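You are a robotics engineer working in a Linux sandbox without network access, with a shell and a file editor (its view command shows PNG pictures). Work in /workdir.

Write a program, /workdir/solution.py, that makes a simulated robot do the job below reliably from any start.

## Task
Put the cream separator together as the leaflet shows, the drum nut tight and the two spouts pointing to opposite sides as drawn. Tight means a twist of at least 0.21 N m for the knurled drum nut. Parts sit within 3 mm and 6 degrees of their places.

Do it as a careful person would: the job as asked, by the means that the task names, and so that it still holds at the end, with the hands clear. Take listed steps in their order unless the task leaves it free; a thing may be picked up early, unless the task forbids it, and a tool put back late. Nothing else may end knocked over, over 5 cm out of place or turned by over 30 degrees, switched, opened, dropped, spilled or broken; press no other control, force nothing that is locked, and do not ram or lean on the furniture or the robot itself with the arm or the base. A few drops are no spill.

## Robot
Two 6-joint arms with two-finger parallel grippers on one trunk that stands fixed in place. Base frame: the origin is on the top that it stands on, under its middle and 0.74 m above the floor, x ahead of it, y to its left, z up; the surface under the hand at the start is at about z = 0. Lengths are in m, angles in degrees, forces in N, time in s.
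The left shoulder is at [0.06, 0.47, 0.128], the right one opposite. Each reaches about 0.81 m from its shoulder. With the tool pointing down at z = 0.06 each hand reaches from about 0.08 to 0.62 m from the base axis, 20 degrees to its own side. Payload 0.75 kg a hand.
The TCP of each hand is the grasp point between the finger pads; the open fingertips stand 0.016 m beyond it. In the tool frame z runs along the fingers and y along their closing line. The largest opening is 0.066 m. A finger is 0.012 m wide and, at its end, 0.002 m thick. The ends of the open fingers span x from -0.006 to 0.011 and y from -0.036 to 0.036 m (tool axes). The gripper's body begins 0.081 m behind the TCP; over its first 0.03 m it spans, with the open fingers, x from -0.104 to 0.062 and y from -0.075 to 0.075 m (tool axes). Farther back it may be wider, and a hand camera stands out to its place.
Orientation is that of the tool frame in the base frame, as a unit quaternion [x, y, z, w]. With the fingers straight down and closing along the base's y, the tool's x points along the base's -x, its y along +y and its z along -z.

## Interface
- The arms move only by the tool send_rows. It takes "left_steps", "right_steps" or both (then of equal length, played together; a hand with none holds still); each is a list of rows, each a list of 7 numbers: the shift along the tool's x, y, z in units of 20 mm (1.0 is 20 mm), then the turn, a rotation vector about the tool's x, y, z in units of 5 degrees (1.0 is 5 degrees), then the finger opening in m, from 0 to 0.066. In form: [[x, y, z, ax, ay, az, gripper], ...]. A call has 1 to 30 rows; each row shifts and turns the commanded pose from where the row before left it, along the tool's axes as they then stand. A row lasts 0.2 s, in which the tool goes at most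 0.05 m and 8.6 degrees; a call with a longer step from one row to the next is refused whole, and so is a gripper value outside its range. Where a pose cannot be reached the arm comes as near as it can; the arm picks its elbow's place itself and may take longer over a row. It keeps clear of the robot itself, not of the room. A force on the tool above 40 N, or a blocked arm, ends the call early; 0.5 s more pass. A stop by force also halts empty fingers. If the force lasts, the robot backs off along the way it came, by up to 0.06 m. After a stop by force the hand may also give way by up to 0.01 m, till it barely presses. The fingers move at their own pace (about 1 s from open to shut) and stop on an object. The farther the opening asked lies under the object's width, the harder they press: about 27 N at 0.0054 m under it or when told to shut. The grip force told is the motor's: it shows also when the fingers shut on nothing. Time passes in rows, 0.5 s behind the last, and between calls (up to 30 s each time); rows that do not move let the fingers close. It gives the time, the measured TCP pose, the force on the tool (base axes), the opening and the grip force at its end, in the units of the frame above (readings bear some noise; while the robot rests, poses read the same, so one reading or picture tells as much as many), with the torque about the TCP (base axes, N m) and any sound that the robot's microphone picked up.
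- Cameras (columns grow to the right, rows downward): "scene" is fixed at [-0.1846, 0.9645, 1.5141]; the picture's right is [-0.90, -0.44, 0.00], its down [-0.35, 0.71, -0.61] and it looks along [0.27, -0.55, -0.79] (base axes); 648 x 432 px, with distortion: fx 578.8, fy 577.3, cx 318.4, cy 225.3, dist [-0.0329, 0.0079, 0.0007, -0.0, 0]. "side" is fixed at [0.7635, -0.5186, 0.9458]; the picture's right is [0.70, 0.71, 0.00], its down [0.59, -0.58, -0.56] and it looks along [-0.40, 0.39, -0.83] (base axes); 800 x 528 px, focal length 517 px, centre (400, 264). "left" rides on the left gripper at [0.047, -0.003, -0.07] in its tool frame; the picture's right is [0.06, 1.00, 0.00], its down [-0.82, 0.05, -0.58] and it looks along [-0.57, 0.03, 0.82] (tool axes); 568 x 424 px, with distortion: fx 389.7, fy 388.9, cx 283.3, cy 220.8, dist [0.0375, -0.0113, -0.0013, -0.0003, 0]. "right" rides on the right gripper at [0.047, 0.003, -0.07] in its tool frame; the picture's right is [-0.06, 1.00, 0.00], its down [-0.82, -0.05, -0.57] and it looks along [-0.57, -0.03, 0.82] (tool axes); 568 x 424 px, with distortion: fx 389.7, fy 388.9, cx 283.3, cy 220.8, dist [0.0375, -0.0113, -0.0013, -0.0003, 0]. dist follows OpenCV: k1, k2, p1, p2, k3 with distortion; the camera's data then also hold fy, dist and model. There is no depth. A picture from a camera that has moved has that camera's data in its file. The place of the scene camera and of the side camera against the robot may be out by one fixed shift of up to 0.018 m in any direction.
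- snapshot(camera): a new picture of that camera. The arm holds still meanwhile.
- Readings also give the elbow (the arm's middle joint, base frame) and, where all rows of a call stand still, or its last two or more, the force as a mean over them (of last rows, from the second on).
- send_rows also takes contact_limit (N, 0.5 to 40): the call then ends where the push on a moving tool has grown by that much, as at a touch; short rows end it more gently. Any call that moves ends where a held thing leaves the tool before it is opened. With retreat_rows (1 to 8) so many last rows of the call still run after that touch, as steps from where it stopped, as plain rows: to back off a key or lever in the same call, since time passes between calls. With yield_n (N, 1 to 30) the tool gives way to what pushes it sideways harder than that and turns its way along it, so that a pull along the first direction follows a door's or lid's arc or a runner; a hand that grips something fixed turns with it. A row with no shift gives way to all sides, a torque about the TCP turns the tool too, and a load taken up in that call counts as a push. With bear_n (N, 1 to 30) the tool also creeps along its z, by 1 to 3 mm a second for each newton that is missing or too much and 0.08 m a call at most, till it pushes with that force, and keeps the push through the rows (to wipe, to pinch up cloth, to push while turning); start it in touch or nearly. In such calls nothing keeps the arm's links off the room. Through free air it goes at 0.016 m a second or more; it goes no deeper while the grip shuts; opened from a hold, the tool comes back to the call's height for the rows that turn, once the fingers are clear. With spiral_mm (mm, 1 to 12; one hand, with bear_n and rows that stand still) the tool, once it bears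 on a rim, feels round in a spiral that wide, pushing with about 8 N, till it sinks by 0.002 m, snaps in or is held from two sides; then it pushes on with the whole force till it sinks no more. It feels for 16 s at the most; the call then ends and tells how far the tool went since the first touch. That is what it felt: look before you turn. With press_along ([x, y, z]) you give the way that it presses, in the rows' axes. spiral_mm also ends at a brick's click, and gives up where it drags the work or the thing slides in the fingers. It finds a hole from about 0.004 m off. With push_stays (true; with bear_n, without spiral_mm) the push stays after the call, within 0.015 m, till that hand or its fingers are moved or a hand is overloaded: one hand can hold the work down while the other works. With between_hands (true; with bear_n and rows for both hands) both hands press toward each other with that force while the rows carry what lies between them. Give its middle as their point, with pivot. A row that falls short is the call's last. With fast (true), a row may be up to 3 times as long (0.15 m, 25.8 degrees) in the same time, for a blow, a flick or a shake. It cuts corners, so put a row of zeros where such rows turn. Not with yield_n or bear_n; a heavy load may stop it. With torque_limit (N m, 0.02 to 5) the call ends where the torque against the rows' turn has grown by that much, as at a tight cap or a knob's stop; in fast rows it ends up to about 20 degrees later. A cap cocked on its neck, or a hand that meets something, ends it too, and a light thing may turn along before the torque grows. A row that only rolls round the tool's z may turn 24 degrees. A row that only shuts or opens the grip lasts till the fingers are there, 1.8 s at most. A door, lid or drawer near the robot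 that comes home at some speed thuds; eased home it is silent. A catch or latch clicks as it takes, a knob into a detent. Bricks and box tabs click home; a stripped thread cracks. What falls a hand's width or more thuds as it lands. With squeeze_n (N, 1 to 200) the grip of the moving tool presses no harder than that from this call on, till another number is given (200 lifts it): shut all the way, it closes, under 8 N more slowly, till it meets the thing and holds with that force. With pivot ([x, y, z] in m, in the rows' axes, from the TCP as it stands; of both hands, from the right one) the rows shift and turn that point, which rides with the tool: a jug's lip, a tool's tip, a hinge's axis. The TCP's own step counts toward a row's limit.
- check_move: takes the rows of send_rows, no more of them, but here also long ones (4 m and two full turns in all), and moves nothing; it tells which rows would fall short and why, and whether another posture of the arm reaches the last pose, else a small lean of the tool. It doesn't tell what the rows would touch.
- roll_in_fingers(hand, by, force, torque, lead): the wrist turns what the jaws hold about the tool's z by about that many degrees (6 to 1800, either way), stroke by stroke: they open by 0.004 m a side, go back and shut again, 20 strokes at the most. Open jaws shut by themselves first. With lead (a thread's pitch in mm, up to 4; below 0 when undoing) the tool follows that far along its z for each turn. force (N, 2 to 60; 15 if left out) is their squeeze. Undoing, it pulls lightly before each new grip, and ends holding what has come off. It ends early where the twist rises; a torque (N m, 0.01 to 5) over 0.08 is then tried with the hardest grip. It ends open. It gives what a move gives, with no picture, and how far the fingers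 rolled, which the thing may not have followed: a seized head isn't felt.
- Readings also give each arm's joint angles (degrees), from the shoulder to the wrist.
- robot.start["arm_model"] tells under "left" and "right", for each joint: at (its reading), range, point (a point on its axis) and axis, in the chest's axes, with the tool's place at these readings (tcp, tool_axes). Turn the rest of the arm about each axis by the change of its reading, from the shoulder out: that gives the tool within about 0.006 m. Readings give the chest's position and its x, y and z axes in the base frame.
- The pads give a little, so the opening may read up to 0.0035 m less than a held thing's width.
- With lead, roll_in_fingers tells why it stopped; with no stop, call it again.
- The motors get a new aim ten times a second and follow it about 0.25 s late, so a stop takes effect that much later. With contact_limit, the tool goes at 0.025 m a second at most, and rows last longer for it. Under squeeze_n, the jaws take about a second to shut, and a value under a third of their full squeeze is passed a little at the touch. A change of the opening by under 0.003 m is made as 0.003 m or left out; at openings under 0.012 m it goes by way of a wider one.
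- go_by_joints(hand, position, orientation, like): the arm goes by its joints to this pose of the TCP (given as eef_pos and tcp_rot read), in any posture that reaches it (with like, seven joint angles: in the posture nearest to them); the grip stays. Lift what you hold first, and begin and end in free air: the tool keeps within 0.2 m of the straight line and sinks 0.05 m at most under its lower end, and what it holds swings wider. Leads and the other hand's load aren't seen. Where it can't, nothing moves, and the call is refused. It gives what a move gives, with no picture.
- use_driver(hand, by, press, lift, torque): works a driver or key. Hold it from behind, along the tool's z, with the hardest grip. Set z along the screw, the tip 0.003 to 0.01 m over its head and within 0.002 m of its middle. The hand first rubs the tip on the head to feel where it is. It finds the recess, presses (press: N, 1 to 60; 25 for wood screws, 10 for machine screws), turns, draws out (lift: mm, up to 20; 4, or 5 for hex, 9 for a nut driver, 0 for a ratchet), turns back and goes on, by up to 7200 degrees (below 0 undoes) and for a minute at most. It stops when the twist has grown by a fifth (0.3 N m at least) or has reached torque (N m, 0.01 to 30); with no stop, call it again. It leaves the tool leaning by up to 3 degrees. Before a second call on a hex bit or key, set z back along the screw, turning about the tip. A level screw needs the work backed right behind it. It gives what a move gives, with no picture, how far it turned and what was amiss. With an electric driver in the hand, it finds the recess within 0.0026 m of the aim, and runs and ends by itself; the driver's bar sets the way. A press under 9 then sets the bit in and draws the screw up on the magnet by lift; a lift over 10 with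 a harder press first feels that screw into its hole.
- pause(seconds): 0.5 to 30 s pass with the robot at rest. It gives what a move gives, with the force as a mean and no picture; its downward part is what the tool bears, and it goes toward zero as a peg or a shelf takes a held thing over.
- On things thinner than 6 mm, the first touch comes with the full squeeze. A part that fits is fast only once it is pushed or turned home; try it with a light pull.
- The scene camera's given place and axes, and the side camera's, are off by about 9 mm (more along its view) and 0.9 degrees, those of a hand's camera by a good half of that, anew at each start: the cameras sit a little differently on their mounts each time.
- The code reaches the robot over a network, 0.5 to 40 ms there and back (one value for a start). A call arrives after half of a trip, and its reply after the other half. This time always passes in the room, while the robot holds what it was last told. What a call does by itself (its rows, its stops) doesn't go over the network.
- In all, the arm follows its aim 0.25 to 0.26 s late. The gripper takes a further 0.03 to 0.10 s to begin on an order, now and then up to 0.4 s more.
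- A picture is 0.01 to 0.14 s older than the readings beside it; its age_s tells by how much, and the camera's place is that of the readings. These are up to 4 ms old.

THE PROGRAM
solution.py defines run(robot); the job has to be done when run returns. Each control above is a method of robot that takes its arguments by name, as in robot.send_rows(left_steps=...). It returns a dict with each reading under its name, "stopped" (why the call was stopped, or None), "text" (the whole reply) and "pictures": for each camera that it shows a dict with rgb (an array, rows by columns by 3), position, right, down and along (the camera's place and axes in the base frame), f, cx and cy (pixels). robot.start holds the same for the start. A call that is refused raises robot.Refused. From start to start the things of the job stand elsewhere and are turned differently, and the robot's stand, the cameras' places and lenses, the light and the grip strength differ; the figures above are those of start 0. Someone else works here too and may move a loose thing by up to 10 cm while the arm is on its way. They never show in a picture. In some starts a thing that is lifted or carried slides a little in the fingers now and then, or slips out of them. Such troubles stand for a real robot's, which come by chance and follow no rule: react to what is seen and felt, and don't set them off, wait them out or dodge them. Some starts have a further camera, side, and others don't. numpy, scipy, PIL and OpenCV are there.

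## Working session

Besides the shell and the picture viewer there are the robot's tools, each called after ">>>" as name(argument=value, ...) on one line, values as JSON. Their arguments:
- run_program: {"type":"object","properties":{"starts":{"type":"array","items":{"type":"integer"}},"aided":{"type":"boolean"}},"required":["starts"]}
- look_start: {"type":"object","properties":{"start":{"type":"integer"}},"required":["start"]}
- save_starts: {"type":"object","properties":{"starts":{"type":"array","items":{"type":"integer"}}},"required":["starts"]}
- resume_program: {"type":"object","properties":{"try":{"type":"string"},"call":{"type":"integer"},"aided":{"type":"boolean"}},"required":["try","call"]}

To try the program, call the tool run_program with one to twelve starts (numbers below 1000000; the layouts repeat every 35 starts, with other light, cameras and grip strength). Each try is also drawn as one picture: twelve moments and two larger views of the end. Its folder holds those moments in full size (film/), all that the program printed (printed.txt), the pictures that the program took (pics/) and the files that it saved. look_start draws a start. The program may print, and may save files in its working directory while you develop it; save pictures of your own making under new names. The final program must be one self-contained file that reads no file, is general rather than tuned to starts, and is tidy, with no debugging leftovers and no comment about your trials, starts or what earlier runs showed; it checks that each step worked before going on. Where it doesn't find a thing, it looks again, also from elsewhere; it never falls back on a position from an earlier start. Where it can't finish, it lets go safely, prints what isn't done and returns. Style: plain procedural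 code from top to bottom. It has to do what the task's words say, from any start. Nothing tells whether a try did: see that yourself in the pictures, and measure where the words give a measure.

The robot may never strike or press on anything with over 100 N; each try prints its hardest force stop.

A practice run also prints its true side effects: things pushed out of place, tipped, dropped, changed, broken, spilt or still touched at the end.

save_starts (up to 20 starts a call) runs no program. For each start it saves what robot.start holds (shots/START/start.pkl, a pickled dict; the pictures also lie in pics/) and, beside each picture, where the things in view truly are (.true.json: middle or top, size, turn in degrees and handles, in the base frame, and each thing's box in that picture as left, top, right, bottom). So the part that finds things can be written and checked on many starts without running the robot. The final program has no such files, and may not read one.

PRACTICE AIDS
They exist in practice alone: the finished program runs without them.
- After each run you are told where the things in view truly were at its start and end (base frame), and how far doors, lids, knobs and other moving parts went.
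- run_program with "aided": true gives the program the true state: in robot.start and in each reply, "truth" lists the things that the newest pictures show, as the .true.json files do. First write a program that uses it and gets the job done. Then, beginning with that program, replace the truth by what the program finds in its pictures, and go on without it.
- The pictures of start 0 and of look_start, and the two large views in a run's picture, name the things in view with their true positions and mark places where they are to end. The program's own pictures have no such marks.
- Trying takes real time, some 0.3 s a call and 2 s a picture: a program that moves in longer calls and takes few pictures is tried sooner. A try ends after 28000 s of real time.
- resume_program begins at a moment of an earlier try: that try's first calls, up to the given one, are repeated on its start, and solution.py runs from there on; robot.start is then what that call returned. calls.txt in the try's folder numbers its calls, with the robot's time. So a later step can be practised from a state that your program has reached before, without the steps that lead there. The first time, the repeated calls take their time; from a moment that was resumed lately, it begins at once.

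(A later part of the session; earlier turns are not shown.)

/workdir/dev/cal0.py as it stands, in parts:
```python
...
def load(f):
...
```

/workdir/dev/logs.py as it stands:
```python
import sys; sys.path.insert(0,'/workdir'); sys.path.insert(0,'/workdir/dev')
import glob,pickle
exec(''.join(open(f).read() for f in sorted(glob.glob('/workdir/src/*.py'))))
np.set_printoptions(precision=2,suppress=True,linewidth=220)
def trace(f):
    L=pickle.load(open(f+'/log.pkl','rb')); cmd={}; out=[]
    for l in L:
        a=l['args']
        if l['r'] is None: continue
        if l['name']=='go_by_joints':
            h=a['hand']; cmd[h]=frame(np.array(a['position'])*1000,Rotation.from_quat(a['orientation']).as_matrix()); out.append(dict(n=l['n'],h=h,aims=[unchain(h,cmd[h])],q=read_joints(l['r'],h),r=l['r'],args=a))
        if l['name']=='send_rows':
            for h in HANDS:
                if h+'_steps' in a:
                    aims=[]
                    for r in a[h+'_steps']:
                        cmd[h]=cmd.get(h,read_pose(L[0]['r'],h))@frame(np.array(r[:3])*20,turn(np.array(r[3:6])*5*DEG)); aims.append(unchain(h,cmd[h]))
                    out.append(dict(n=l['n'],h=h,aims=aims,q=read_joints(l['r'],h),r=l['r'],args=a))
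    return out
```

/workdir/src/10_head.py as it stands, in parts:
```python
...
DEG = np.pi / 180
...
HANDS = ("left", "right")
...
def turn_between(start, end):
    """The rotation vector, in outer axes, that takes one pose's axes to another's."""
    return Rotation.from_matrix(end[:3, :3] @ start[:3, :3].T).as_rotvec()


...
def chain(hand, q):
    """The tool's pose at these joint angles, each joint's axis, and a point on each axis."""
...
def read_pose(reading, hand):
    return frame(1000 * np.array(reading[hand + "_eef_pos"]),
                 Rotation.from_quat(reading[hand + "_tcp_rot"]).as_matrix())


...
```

View /workdir/start0/pics/000_scene.png

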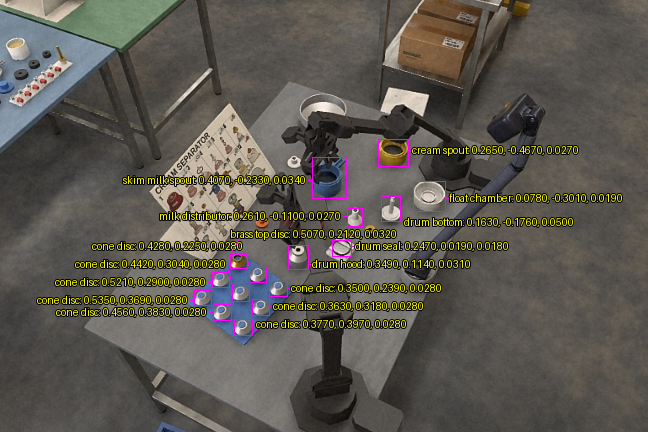

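View /workdir/start0/pics/000_side.png

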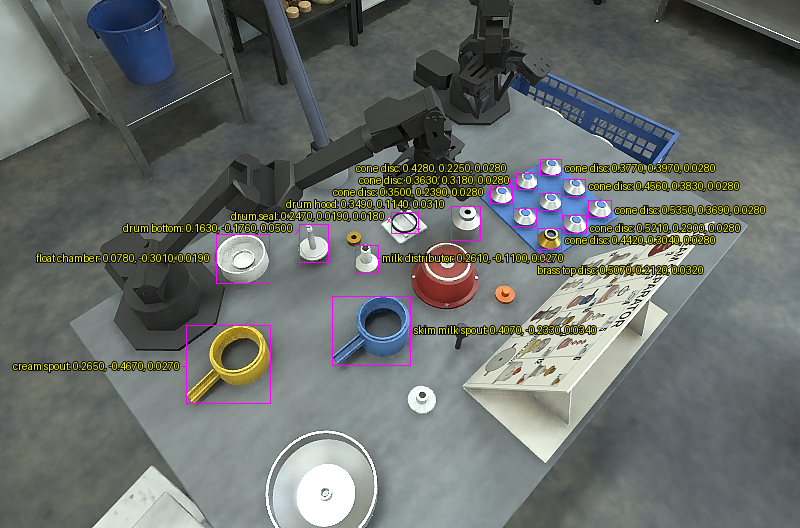

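```bash
cd /workdir && ls dev/v pics shots/1 shots/1/* runs/006_start0/pics | head -150; cat dev/mont.py; cat dev/quant.py; cat runs/009_start1/printed.txt | head -20; python -c "
import pickle
T=pickle.load(open('dev/truth.pkl','rb'))
for k,v in T[0].items(): print(k,v)
"
```

```text
shots/1/start.pkl

dev/v:
0.png
1.png
2.png
3.png
a.png
b.png

pics:

runs/006_start0/pics:
000_left.json
000_left.png
000_right.json
000_right.png
000_scene.json
000_scene.png
000_side.json
000_side.png
003_right.json
003_right.png
006_right.json
006_right.png
008_right.json
008_right.png
010_right.json
010_right.png
013_right.json
013_right.png
015_right.json
015_right.png
017_right.json
017_right.png
020_right.json
020_right.png
022_right.json
022_right.png
024_right.json
024_right.png
027_right.json
027_right.png
029_right.json
029_right.png
031_right.json
031_right.png
034_right.json
034_right.png
036_right.json
036_right.png
038_right.json
038_right.png
041_right.json
041_right.png
043_right.json
043_right.png
045_right.json
045_right.png
048_right.json
048_right.png
050_right.json
050_right.png
052_right.json
052_right.png
055_right.json
055_right.png
057_right.json
057_right.png
060_right.json
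060_right.png
062_right.json
062_right.png
097_left.json
097_left.png
099_left.json
099_left.png
101_left.json
101_left.png
104_left.json
104_left.png
106_left.json
106_left.png
108_left.json
108_left.png
111_left.json
111_left.png
113_left.json
113_left.png
115_left.json
115_left.png
118_left.json
118_left.png
120_left.json
120_left.png
122_left.json
122_left.png
125_left.json
125_left.png
127_left.json
127_left.png
129_left.json
129_left.png
131_left.json
131_left.png
134_left.json
134_left.png

shots/1:
pics
start.pkl

shots/1/pics:
000_left.json
000_left.png
000_left.true.json
000_right.json
000_right.png
000_right.true.json
000_scene.json
000_scene.png
000_scene.true.json
000_side.json
000_side.png
000_side.true.json
import sys, cv2, numpy as np
def mont(ims, cols, w=None, labels=None):
    if w:
        ims=[cv2.resize(i,(w,int(round(i.shape[0]*w/i.shape[1]))),interpolation=cv2.INTER_AREA if w<i.shape[1] else cv2.INTER_CUBIC) for i in ims]
    H=max(i.shape[0] for i in ims); W=max(i.shape[1] for i in ims)
    rows=(len(ims)+cols-1)//cols
    out=np.zeros((rows*H,cols*W,3),np.uint8)
    for k,i in enumerate(ims):
        r,c=divmod(k,cols); out[r*H:r*H+i.shape[0],c*W:c*W+i.shape[1]]=i
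        if labels: cv2.putText(out,str(labels[k]),(c*W+3,r*H+14),0,0.45,(0,0,0),3); cv2.putText(out,str(labels[k]),(c*W+3,r*H+14),0,0.45,(0,255,255),1)
    return out
if __name__=='__main__':
    out,cols,w=sys.argv[1],int(sys.argv[2]),int(sys.argv[3])
    fs=sys.argv[4:]
    cv2.imwrite(out,mont([cv2.imread(f) for f in fs],cols,w or None,[f.split('/')[-1][:-4] if 'shots' not in f else f.split('/')[1] for f in fs]))
import sys; sys.path.insert(0,'/workdir/dev')
from logs import *
from scipy.ndimage import uniform_filter1d
def build(dec,nmax=1000):
  D=[]
  for f in range(3):
    L=pickle.load(open(f'runs/007_start{f}/log.pkl','rb'))
    for h in HANDS:
      arm=make_arm(h); c=chain(h,L[2]['qc'][h])[0]; S=[]
      for k,(a,b) in enumerate(zip(L[2:nmax],L[3:])):
        if b['kind']!='move': continue
        n=b['n']
        for i in range(n):
            d=invert(chain(h,a['qc'][h]+(b['qc'][h]-a['qc'][h])*i/n)[0])@chain(h,a['qc'][h]+(b['qc'][h]-a['qc'][h])*(i+1)/n)[0]
            r=np.r_[d[:3,3]/20,Rotation.from_matrix(d[:3,:3]).as_rotvec()/5/DEG].round(dec); c=c@frame(r[:3]*20,turn(r[3:]*5*DEG))
        q0,q1=read_joints(a['r'],h),read_joints(b['r'],h); qc=unchain(h,c)
        if qc is None: continue
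        lo,hi=trailing(arm,q1); dq=q1-q0
        e=q1+np.where(dq>0,hi,lo)-qc; _,ax,pt=chain(h,qc); J=np.vstack([np.cross(ax,c[:3,3]-pt).T,ax.T])
        e=np.where(abs(dq)>.15*DEG,e,0)
        if (abs(dq)>.15*DEG).sum()>=4: S.append(dict(c=c,qc=qc,e=e,ce=J@e,f=f,h=h))
      D+=S
  return D
def per(name,x,Ys,qs):
    Yn=(Ys-Ys.mean(0))/Ys.std(0)
    P=np.abs(np.exp(2j*np.pi*x[None]/qs[:,None])@Yn)/len(x)
    i,j=np.unravel_index(P.argmax(),P.shape); return (P.max().round(2),name,round(qs[i],5),j)
if __name__=='__main__':
 for dec,nmax in((9,1000),(3,1000),(2,1000),(9,35)):
  D=build(dec,nmax); CE=np.array([d['ce'] for d in D]); E=np.array([d['e'] for d in D]); print(dec,len(D),CE.std(0)*[1,1,1,57,57,57],uniform_filter1d(CE,15,0).std(0)*[1,1,1,57,57,57])
  C=np.array([d['c'] for d in D]); R=Rotation.from_matrix(C[:,:3,:3]); o=[]
  for k in range(3): o.append(per(f'p{k}',C[:,k,3],CE,1/np.arange(.15,4,.0005)))
  for i in range(3):
    for j in range(3): o.append(per(f'R{i}{j}',C[:,i,j],CE,1/np.arange(20,600,.2)))
  for k in range(4): o.append(per(f'q{k}',R.as_quat(canonical=True)[:,k],CE,1/np.arange(20,1100,.2)))
  for seq in('xyz','zyx','ZYZ'):
    for k in range(3): o.append(per(seq+str(k),R.as_euler(seq,degrees=True)[:,k],CE,1/np.arange(.3,11,.002)))
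  print([(float(a),b,float(c),int(d)) for a,b,c,d in sorted(o)[-5:]])
calls 87 t 91.4 cpu 1
drum bottom {'name': 'drum bottom', 'centre': [0.163, -0.176, 0.05], 'size': [0.064, 0.064, 0.1], 'yaw': 3.0, 'tilt': 0, 'foot_top_z': [0.0, 0.1]}
drum seal {'name': 'drum seal', 'centre': [0.247, 0.019, 0.018], 'size': [0.06, 0.06, 0.004], 'yaw': -97.0, 'tilt': 0, 'foot_top_z': [0.016, 0.02]}
milk distributor {'name': 'milk distributor', 'centre': [0.261, -0.11, 0.027], 'size': [0.05, 0.05, 0.054], 'yaw': -168.0, 'tilt': 0, 'foot_top_z': [0.0, 0.054]}
cone disc[0.377, 0.397, 0.028] {'name': 'cone disc', 'centre': [0.377, 0.397, 0.028], 'size': [0.051, 0.051, 0.015], 'yaw': -100.0, 'tilt': 0, 'foot_top_z': [0.021, 0.036], 'box': [439, 94, 501, 149]}
cone disc[0.363, 0.318, 0.028] {'name': 'cone disc', 'centre': [0.363, 0.318, 0.028], 'size': [0.051, 0.051, 0.015], 'yaw': -100.0, 'tilt': 0, 'foot_top_z': [0.021, 0.036], 'box': [358, 68, 419, 128]}
cone disc[0.35, 0.239, 0.028] {'name': 'cone disc', 'centre': [0.35, 0.239, 0.028], 'size': [0.051, 0.051, 0.015], 'yaw': -100.0, 'tilt': 0, 'foot_top_z': [0.021, 0.036], 'box': [267, 40, 331, 106]}
cone disc[0.456, 0.383, 0.028] {'name': 'cone disc', 'centre': [0.456, 0.383, 0.028], 'size': [0.051, 0.051, 0.015], 'yaw': -100.0, 'tilt': 0, 'foot_top_z': [0.021, 0.036]}
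cone disc[0.442, 0.304, 0.028] {'name': 'cone disc', 'centre': [0.442, 0.304, 0.028], 'size': [0.051, 0.051, 0.015], 'yaw': -100.0, 'tilt': 0, 'foot_top_z': [0.021, 0.036], 'box': [325, 153, 378, 199]}
cone disc[0.428, 0.225, 0.028] {'name': 'cone disc', 'centre': [0.428, 0.225, 0.028], 'size': [0.051, 0.051, 0.015], 'yaw': -100.0, 'tilt': 0, 'foot_top_z': [0.021, 0.036], 'box': [244, 133, 299, 182]}
cone disc[0.535, 0.369, 0.028] {'name': 'cone disc', 'centre': [0.535, 0.369, 0.028], 'size': [0.051, 0.051, 0.015], 'yaw': -100.0, 'tilt': 0, 'foot_top_z': [0.021, 0.036], 'box': [365, 232, 406, 267]}
cone disc[0.521, 0.29, 0.028] {'name': 'cone disc', 'centre': [0.521, 0.29, 0.028], 'size': [0.051, 0.051, 0.015], 'yaw': -100.0, 'tilt': 0, 'foot_top_z': [0.021, 0.036], 'box': [299, 218, 346, 255]}
brass top disc {'name': 'brass top disc', 'centre': [0.507, 0.212, 0.032], 'size': [0.051, 0.051, 0.023], 'yaw': -100.0, 'tilt': 0, 'foot_top_z': [0.021, 0.044], 'box': [227, 203, 276, 247]}
drum hood {'name': 'drum hood', 'centre': [0.349, 0.114, 0.031], 'size': [0.062, 0.062, 0.062], 'yaw': 168.0, 'tilt': 0, 'foot_top_z': [0.0, 0.062], 'box': [83, 1, 182, 103]}
skim milk spout {'name': 'skim milk spout', 'centre': [0.407, -0.233, 0.034], 'size': [0.167, 0.102, 0.067], 'yaw': -95.0, 'tilt': 0, 'foot_top_z': [0.0, 0.067]}
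cream spout {'name': 'cream spout', 'centre': [0.265, -0.467, 0.027], 'size': [0.167, 0.102, 0.053], 'yaw': -88.0, 'tilt': 0, 'foot_top_z': [0.0, 0.053]}
float chamber {'name': 'float chamber', 'centre': [0.078, -0.301, 0.019], 'size': [0.102, 0.102, 0.038], 'yaw': 57.0, 'tilt': 0, 'foot_top_z': [0.0, 0.038]}
```

```bash
cd /workdir && python dev/mont.py dev/v/a.png 5 380 $(ls runs/006_start0/pics/*_right.png | sed -n 2,26p) && python dev/mont.py dev/v/b.png 5 380 $(ls runs/006_start0/pics/*_left.png | sed -n 2,21p); cat dev/geo.py | head -60
```

```text
import sys; sys.path.insert(0,'dev')
from cal0 import *
from vis0 import *
from mont import mont
import scipy.sparse as sp
from scipy.sparse.linalg import spsolve
PROF=dict(
 base=[(72,0),(72,5.5),(70,8),(62,8),(53,65),(46.5,65),(46.5,70),(44,73),(42,72.5),(42,65),(14,65),(14,67),(0,67)],
 bottom=[(15,0),(15,16),(32,16),(32,21),(25.5,21),(25.5,24),(7,24),(7,87),(5.8,88),(5.5,99),(4.9,100),(0,100)],
 dist=[(25,0),(25,1.5),(13.5,15),(10,15),(10,53),(9,54),(7.2,54),(7.2,0)],
 nut=[(16,0),(16,14),(6,14),(6,0)],
 float=[(20,0),(20,9.5),(7.7,9.5),(7.7,23),(0,23)],
 tap=[(5.3,0),(5.3,59),(11,59),(11,80),(9.5,81.5),(0,81.5)],
 white=[(26,0),(26,5),(11,6),(11,27.5),(6.1,27.5),(6.1,5)],
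 disc=[(25.5,0),(25.5,1.3),(13.75,15),(10.4,15),(10.4,0)],
 brass=[(25.5,0),(25.5,1.3),(13.7,14.5),(13.7,23),(10.4,23),(10.4,14)],
 hood=[(31,0),(31,37),(18,52),(18,62),(7.2,62),(7.2,58)],
 seal=[(30,1),(30,3),(26,3),(26,1)],
 skim=[(51,0),(51,60),(46.7,60),(46.7,65.4),(45,67),(43.2,67),(43.2,57),(46.5,55),(46.5,40),(36,39),(36,36)],
 cream=[(51,0),(51,46),(46.7,46),(46.7,51.4),(45,53),(43.2,53),(43.2,43),(46.5,41),(46.5,22),(36,21),(36,18)],
 chamber=[(51,0),(51,38),(47,38),(47,13),(24,13),(24,20),(21.7,20),(21.7,13),(0,13)],
 bowl=[(46,0),(46,8),(87.5,40),(87.5,71),(84,71),(84,40),(47,11),(11,11),(11,26),(6.5,26),(6.5,10)])
PROF={k:np.array(v,float)/1000 for k,v in PROF.items()}
S=load('runs/006_start0/log.pkl')[:38]; x=pickle.load(open('dev/x0.pkl','rb'))
X=dict(P); X.update({k:np.array(v)+x[36+3*i:39+3*i]/1000 for i,(k,v) in enumerate(U.items())})
X['cream']=[.264,-.4345];X['chamber']=P['chamber'];X['skim']=[.41,-.2009];X['bottom']=P['bottom']
OBJ={n:dict(kind='disc' if n[0]=='d' and len(n)==2 else n,p=np.array([v[0],v[1],0.]),known=n in P and n not in('skim','cream')) for n,v in X.items()}
for n,o in OBJ.items():
    o['p'][2]=dict(disc=.021,brass=.021,seal=.016).get(o['kind'],0); o['p0']=o['p'].copy()
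for h in('left','right'):
    m=np.percentile([s['pic']['rgb'].max(2) for s in S if s['h']==h],70,axis=0)<75
    m=cv2.dilate(m.astype(np.uint8),np.ones((9,9)))
    for s in S:
        if s['h']==h: s['mask']=m
for s in S:
    s['C'],s['Q']=cam(s,x[:18] if s['h']=='right' else x[18:36]); s['C0'],s['Q0']=s['C'].copy(),s['Q'].copy(); s['im']=prep(s['pic']['rgb'])
def visible(s,n,step=3):
    o=OBJ[n]; eye=s['C']-o['p']; d=np.linalg.norm(eye)
    if d>0.48 or (s['Q'].T@-eye)[2]<0.6*d: return None
    E,Pp,T=outline(PROF[o['kind']],eye,step*d/390); W=Pp+o['p']; ok=np.ones(len(W),bool)
    for m,u in OBJ.items():
        if m!=n and np.linalg.norm(u['p']-o['p'])<0.25: ok&=~hidden(PROF[u['kind']],W-u['p'],s['C']-u['p'])
    uv=proj(s['pic'],(W-s['C'])@s['Q']); ok&=(uv[:,0]>4)&(uv[:,0]<563)&(uv[:,1]>4)&(uv[:,1]<419)
    ok[ok]&=s['mask'][uv[ok,1].astype(int),uv[ok,0].astype(int)]==0
    if ok.sum()<15: return None
    t=proj(s['pic'],(W+T*1e-4-s['C'])@s['Q'])-uv; t/=np.linalg.norm(t,axis=1,keepdims=True)
    return E[ok],W[ok],uv[ok],t[ok][:,::-1]*[1,-1]
def shift_init(i):
    s=S[i]; ob=[(n,u,v) for k,n,u,v in obs if k==i and n in P and n not in('skim','cream')]
    for it in range(3):
        A=[];b=[]
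        for n,u,v in ob:
            f=lambda c:proj(s['pic'],(np.array(P[n])-c)@s['Q']); u0=f(s['C'])
            A.append(np.array([(f(s['C']+e*1e-3)-u0) for e in np.eye(3)]).T); b.append((u,v)-u0)
        if ob: s['C']=s['C']+np.linalg.lstsq(np.vstack(A+[np.eye(3)*.3]),np.r_[np.ravel(b),(s['C0']-s['C'])*300],rcond=None)[0]/1000
def coarse(s,rng,st,blur):
    V=[v for v in(visible(s,n,6) for n in OBJ) if v is not None]
    W=np.vstack([v[1] for v in V]); nr=np.vstack([v[3] for v in V]); uv=np.vstack([v[2] for v in V]); k=np.random.permutation(len(W))[:250]; W,nr,uv=W[k],nr[k],uv[k]
    M=edge_maps(s['im'],blur); g=np.arange(-rng,rng+.01,st); D=np.stack(np.meshgrid(g,g,g[::2]),-1).reshape(-1,3)@s['Q'].T
    J=np.stack([proj(s['pic'],(W-e*1e-3-s['C'])@s['Q'])-uv for e in np.eye(3)])
```

View /workdir/dev/v/a.png

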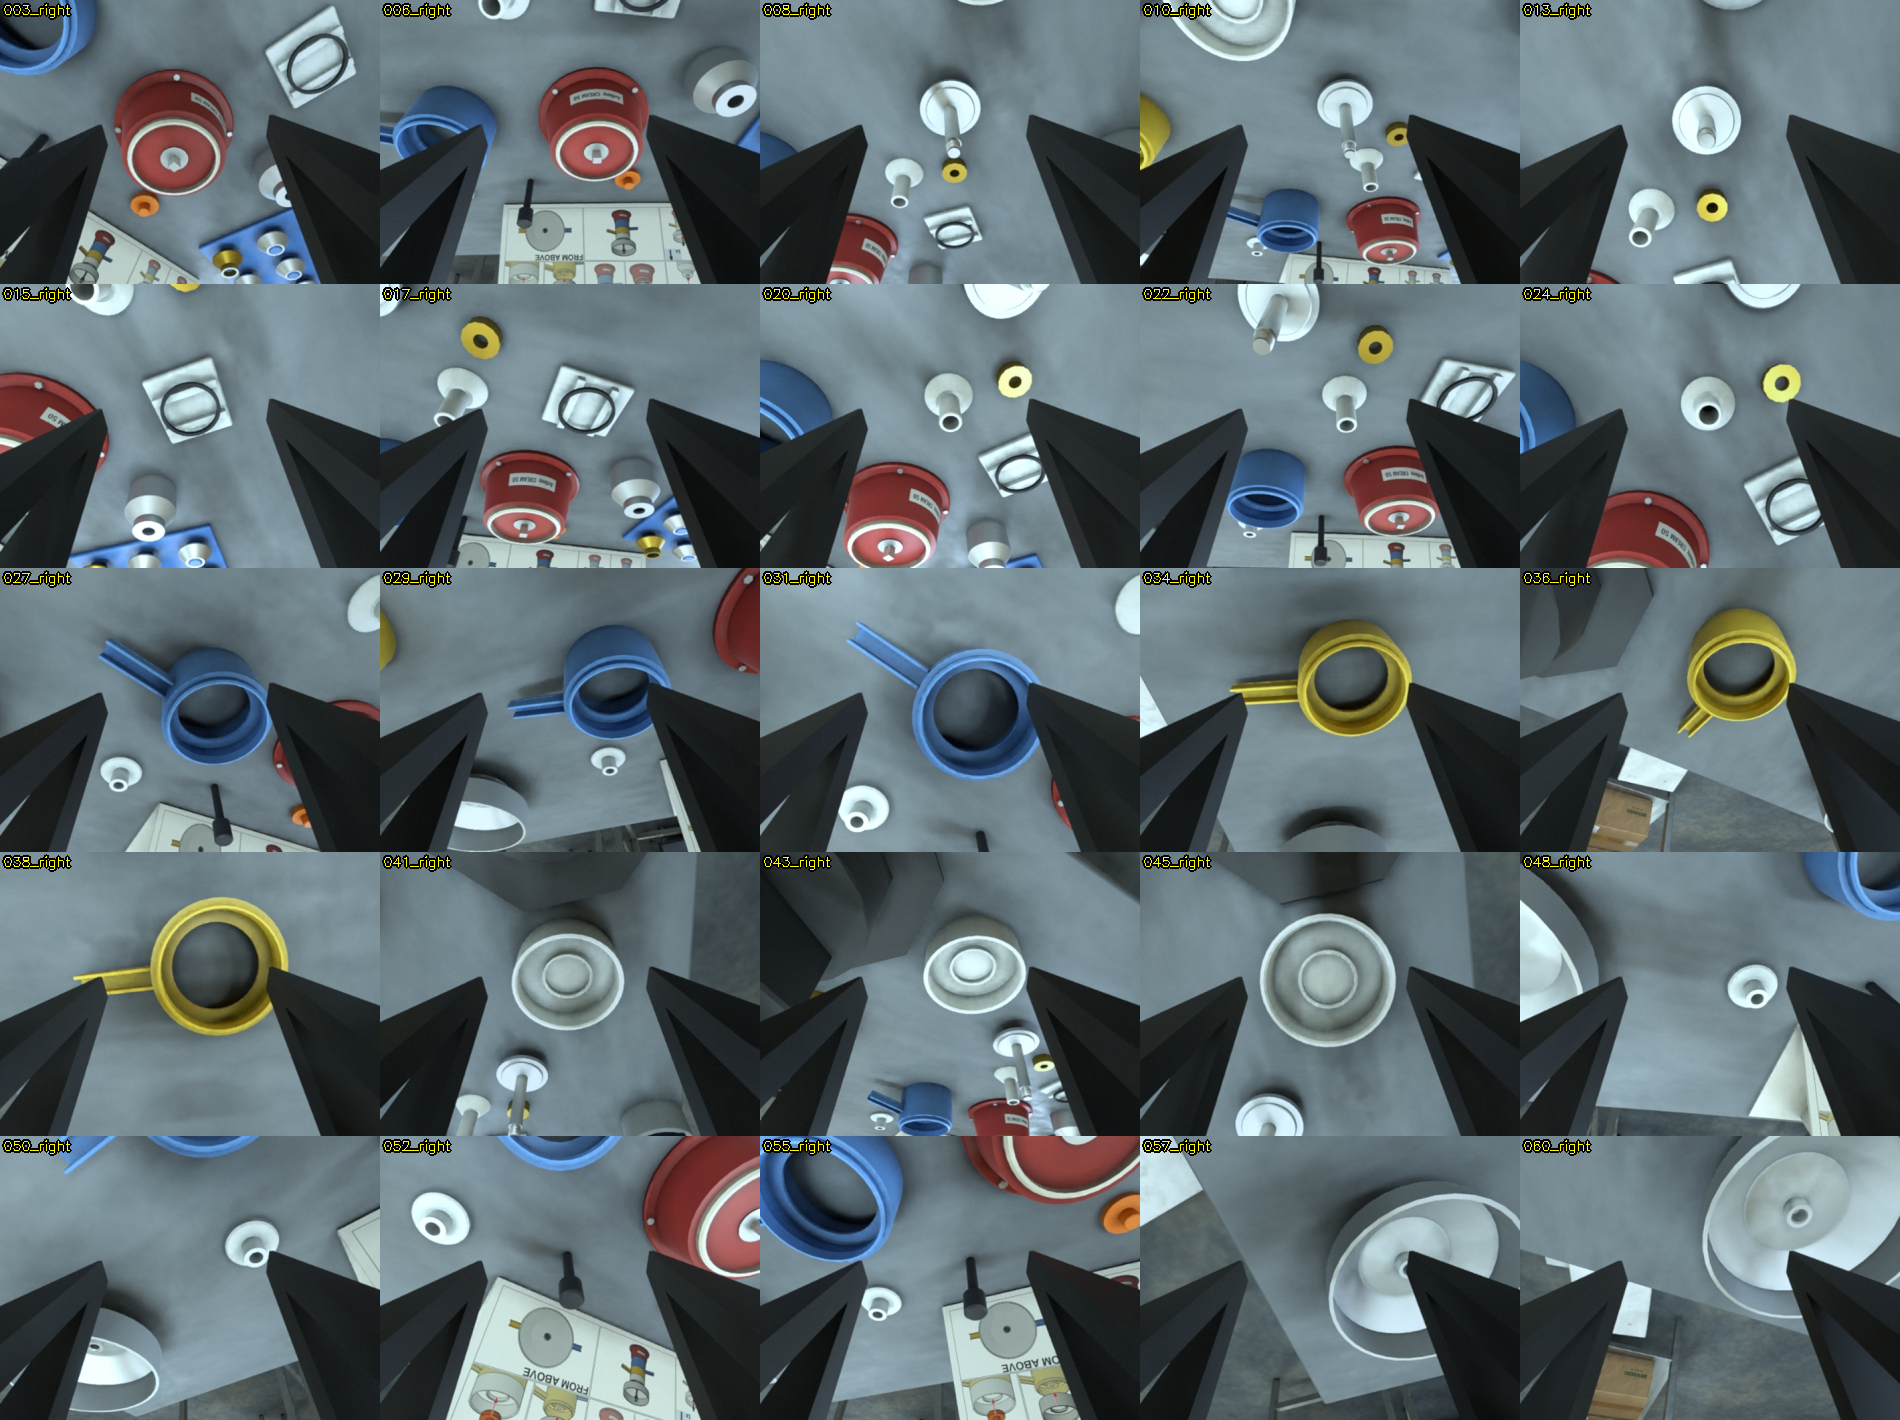

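View /workdir/dev/v/b.png

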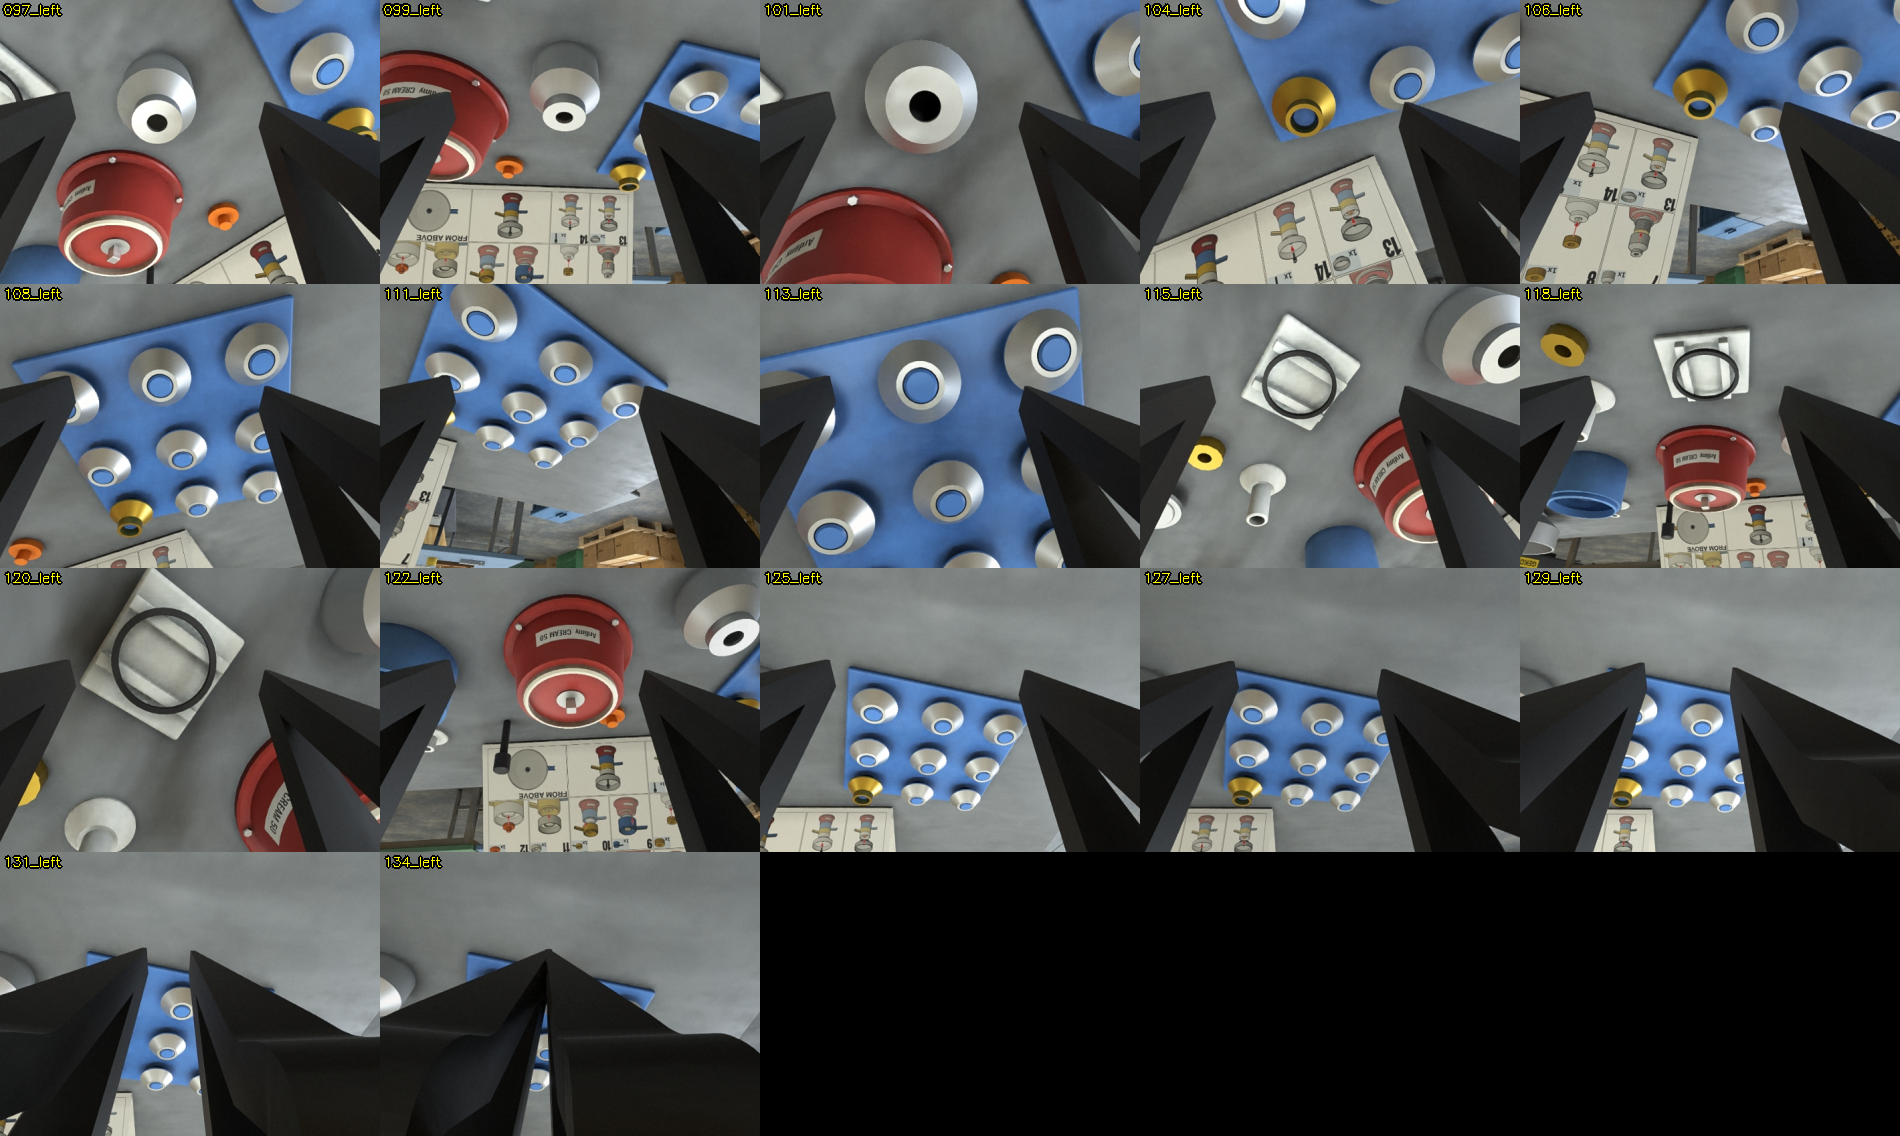

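```bash
cd /workdir && ls runs/004_start0/pics runs/005_start0/pics | grep png | tr '\n' ' '; python dev/mont.py dev/v/a.png 4 380 runs/005_start0/pics/0*_{left,right}.png runs/004_start0/pics/0*_{left,right}.png; cat dev/rect.py
```

```text
000_left.png 000_right.png 000_scene.png 000_side.png 003_right.png 000_left.png 000_right.png 000_scene.png 000_side.png 002_right.png 004_right.png 006_right.png 008_right.png 011_right.png 014_left.png 017_left.png 019_left.png 021_left.png 022_side.png import sys; sys.path.insert(0,'dev')
from cal0 import *
from mont import mont
G,OBJ,PROF=pickle.load(open('dev/geo.pkl','rb')); S=load('runs/006_start0/log.pkl')
def rect(i,c,z,half,n=440,yaw=0):
    g=(np.arange(n)+.5-n/2)*2*half/n; Y,X=np.meshgrid(-g,-g); P=np.stack([X,Y,0*X+z],-1)@rz(rad(yaw)).T+[c[0],c[1],0]
    uv=proj(S[i]['pic'],(P-G[i]['C'])@G[i]['Q']).astype(np.float32); return cv2.remap(S[i]['pic']['rgb'][:,:,::-1],uv,None,cv2.INTER_CUBIC)
if __name__=='__main__':
  b=OBJ['base']['p']
  L=[(0,b,.008,.088,0),(26,b,.008,.088,0),(35,b,.008,.088,0),(0,b,.08,.022,0),(12,OBJ['skim']['p']+rz(rad(-95))@[.075,0,0],.04,.055,-95),(11,OBJ['skim']['p']+rz(rad(-95))@[.075,0,0],.04,.055,-95),(14,OBJ['cream']['p']+rz(rad(-88))@[.075,0,0],.025,.055,-88),(13,OBJ['cream']['p']+rz(rad(-88))@[.075,0,0],.025,.055,-88),(35,OBJ['seal']['p'],.016,.055,0),(5,OBJ['seal']['p'],.016,.055,0),(31,OBJ['d5']['p'],.006,.176,0),(32,OBJ['d5']['p'],.006,.176,0)]
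  cv2.imwrite('dev/v/b.png',mont([rect(i,c,z,h,440,y) for i,c,z,h,y in L],4,None,[f'{l[0]} z{l[2]} h{l[3]}' for l in L]))
  print(np.round([np.r_[pose(r,'left')[0],pose(r,'right')[0]] for r in[pickle.load(open(f'shots/{k}/start.pkl','rb')) for k in range(35)]],2).T)
  import json
  print([[t.get('turn') or t for t in json.load(open(f'shots/{k}/pics/000_scene.true.json'))if 'bottom' in str(t)] for k in range(2)])
```

View /workdir/dev/v/a.png

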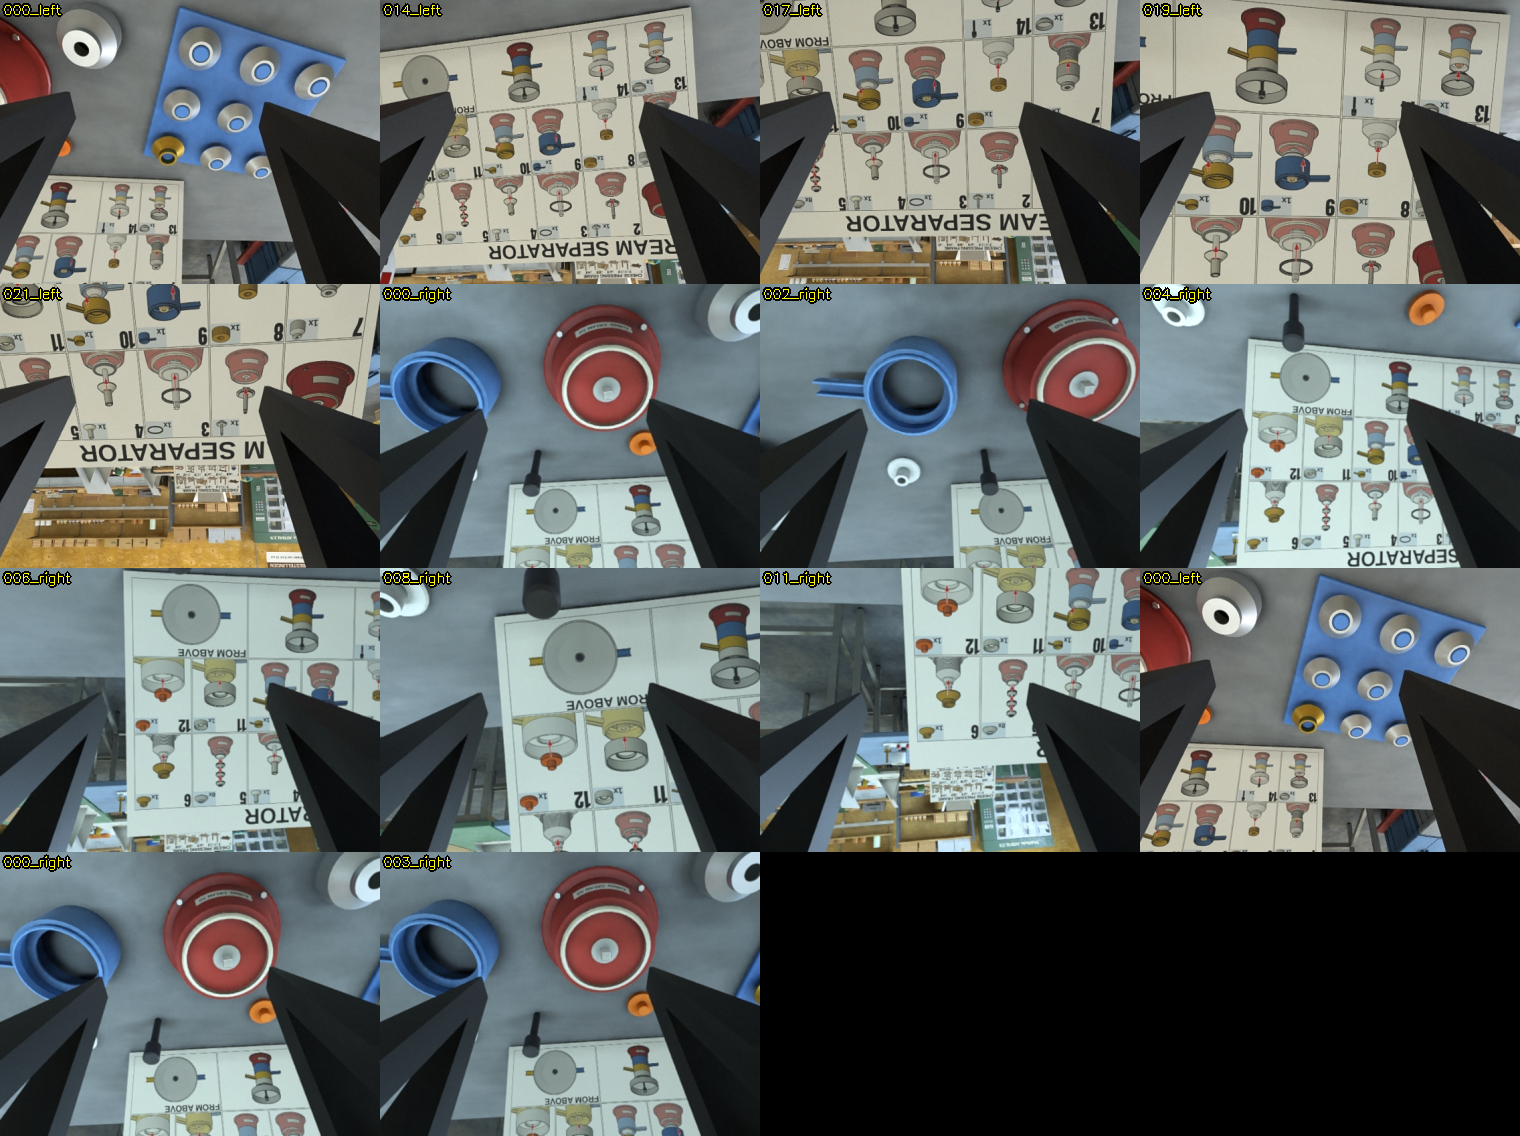

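```bash
cd /workdir && cat > dev/t1.py <<'E'
from logs import *
T=trace('runs/009_start1')
for h in HANDS:
    print(h); prev=None
    for i,t in enumerate([t for t in T if t['h']==h]):
        a=t['aims'][-1]; p=chain(h,a)[0]; r=read_pose(t['r'],h)
        if prev is not None and i>8: print(t['n'],len(t['aims']),'lag',(a-t['q'])/DEG,'dq',(t['q']-prev)/DEG,'cart',p[:3,3]-r[:3,3],turn_between(r,p)/DEG,round(t['r']['t'],2))
        prev=t['q']
    break
E
cd /workdir && PYTHONPATH=dev python dev/t1.py
```

```text
Traceback (most recent call last):
  File "/workdir/dev/t1.py", line 1, in <module>
    from logs import *
  File "/workdir/dev/logs.py", line 3, in <module>
    exec(''.join(open(f).read() for f in sorted(glob.glob('/workdir/src/*.py'))))
    ~~~~^^^^^^^^^^^^^^^^^^^^^^^^^^^^^^^^^^^^^^^^^^^^^^^^^^^^^^^^^^^^^^^^^^^^^^^^^
  File "<string>", line 9, in <module>
ModuleNotFoundError: No module named 'cv2'
```

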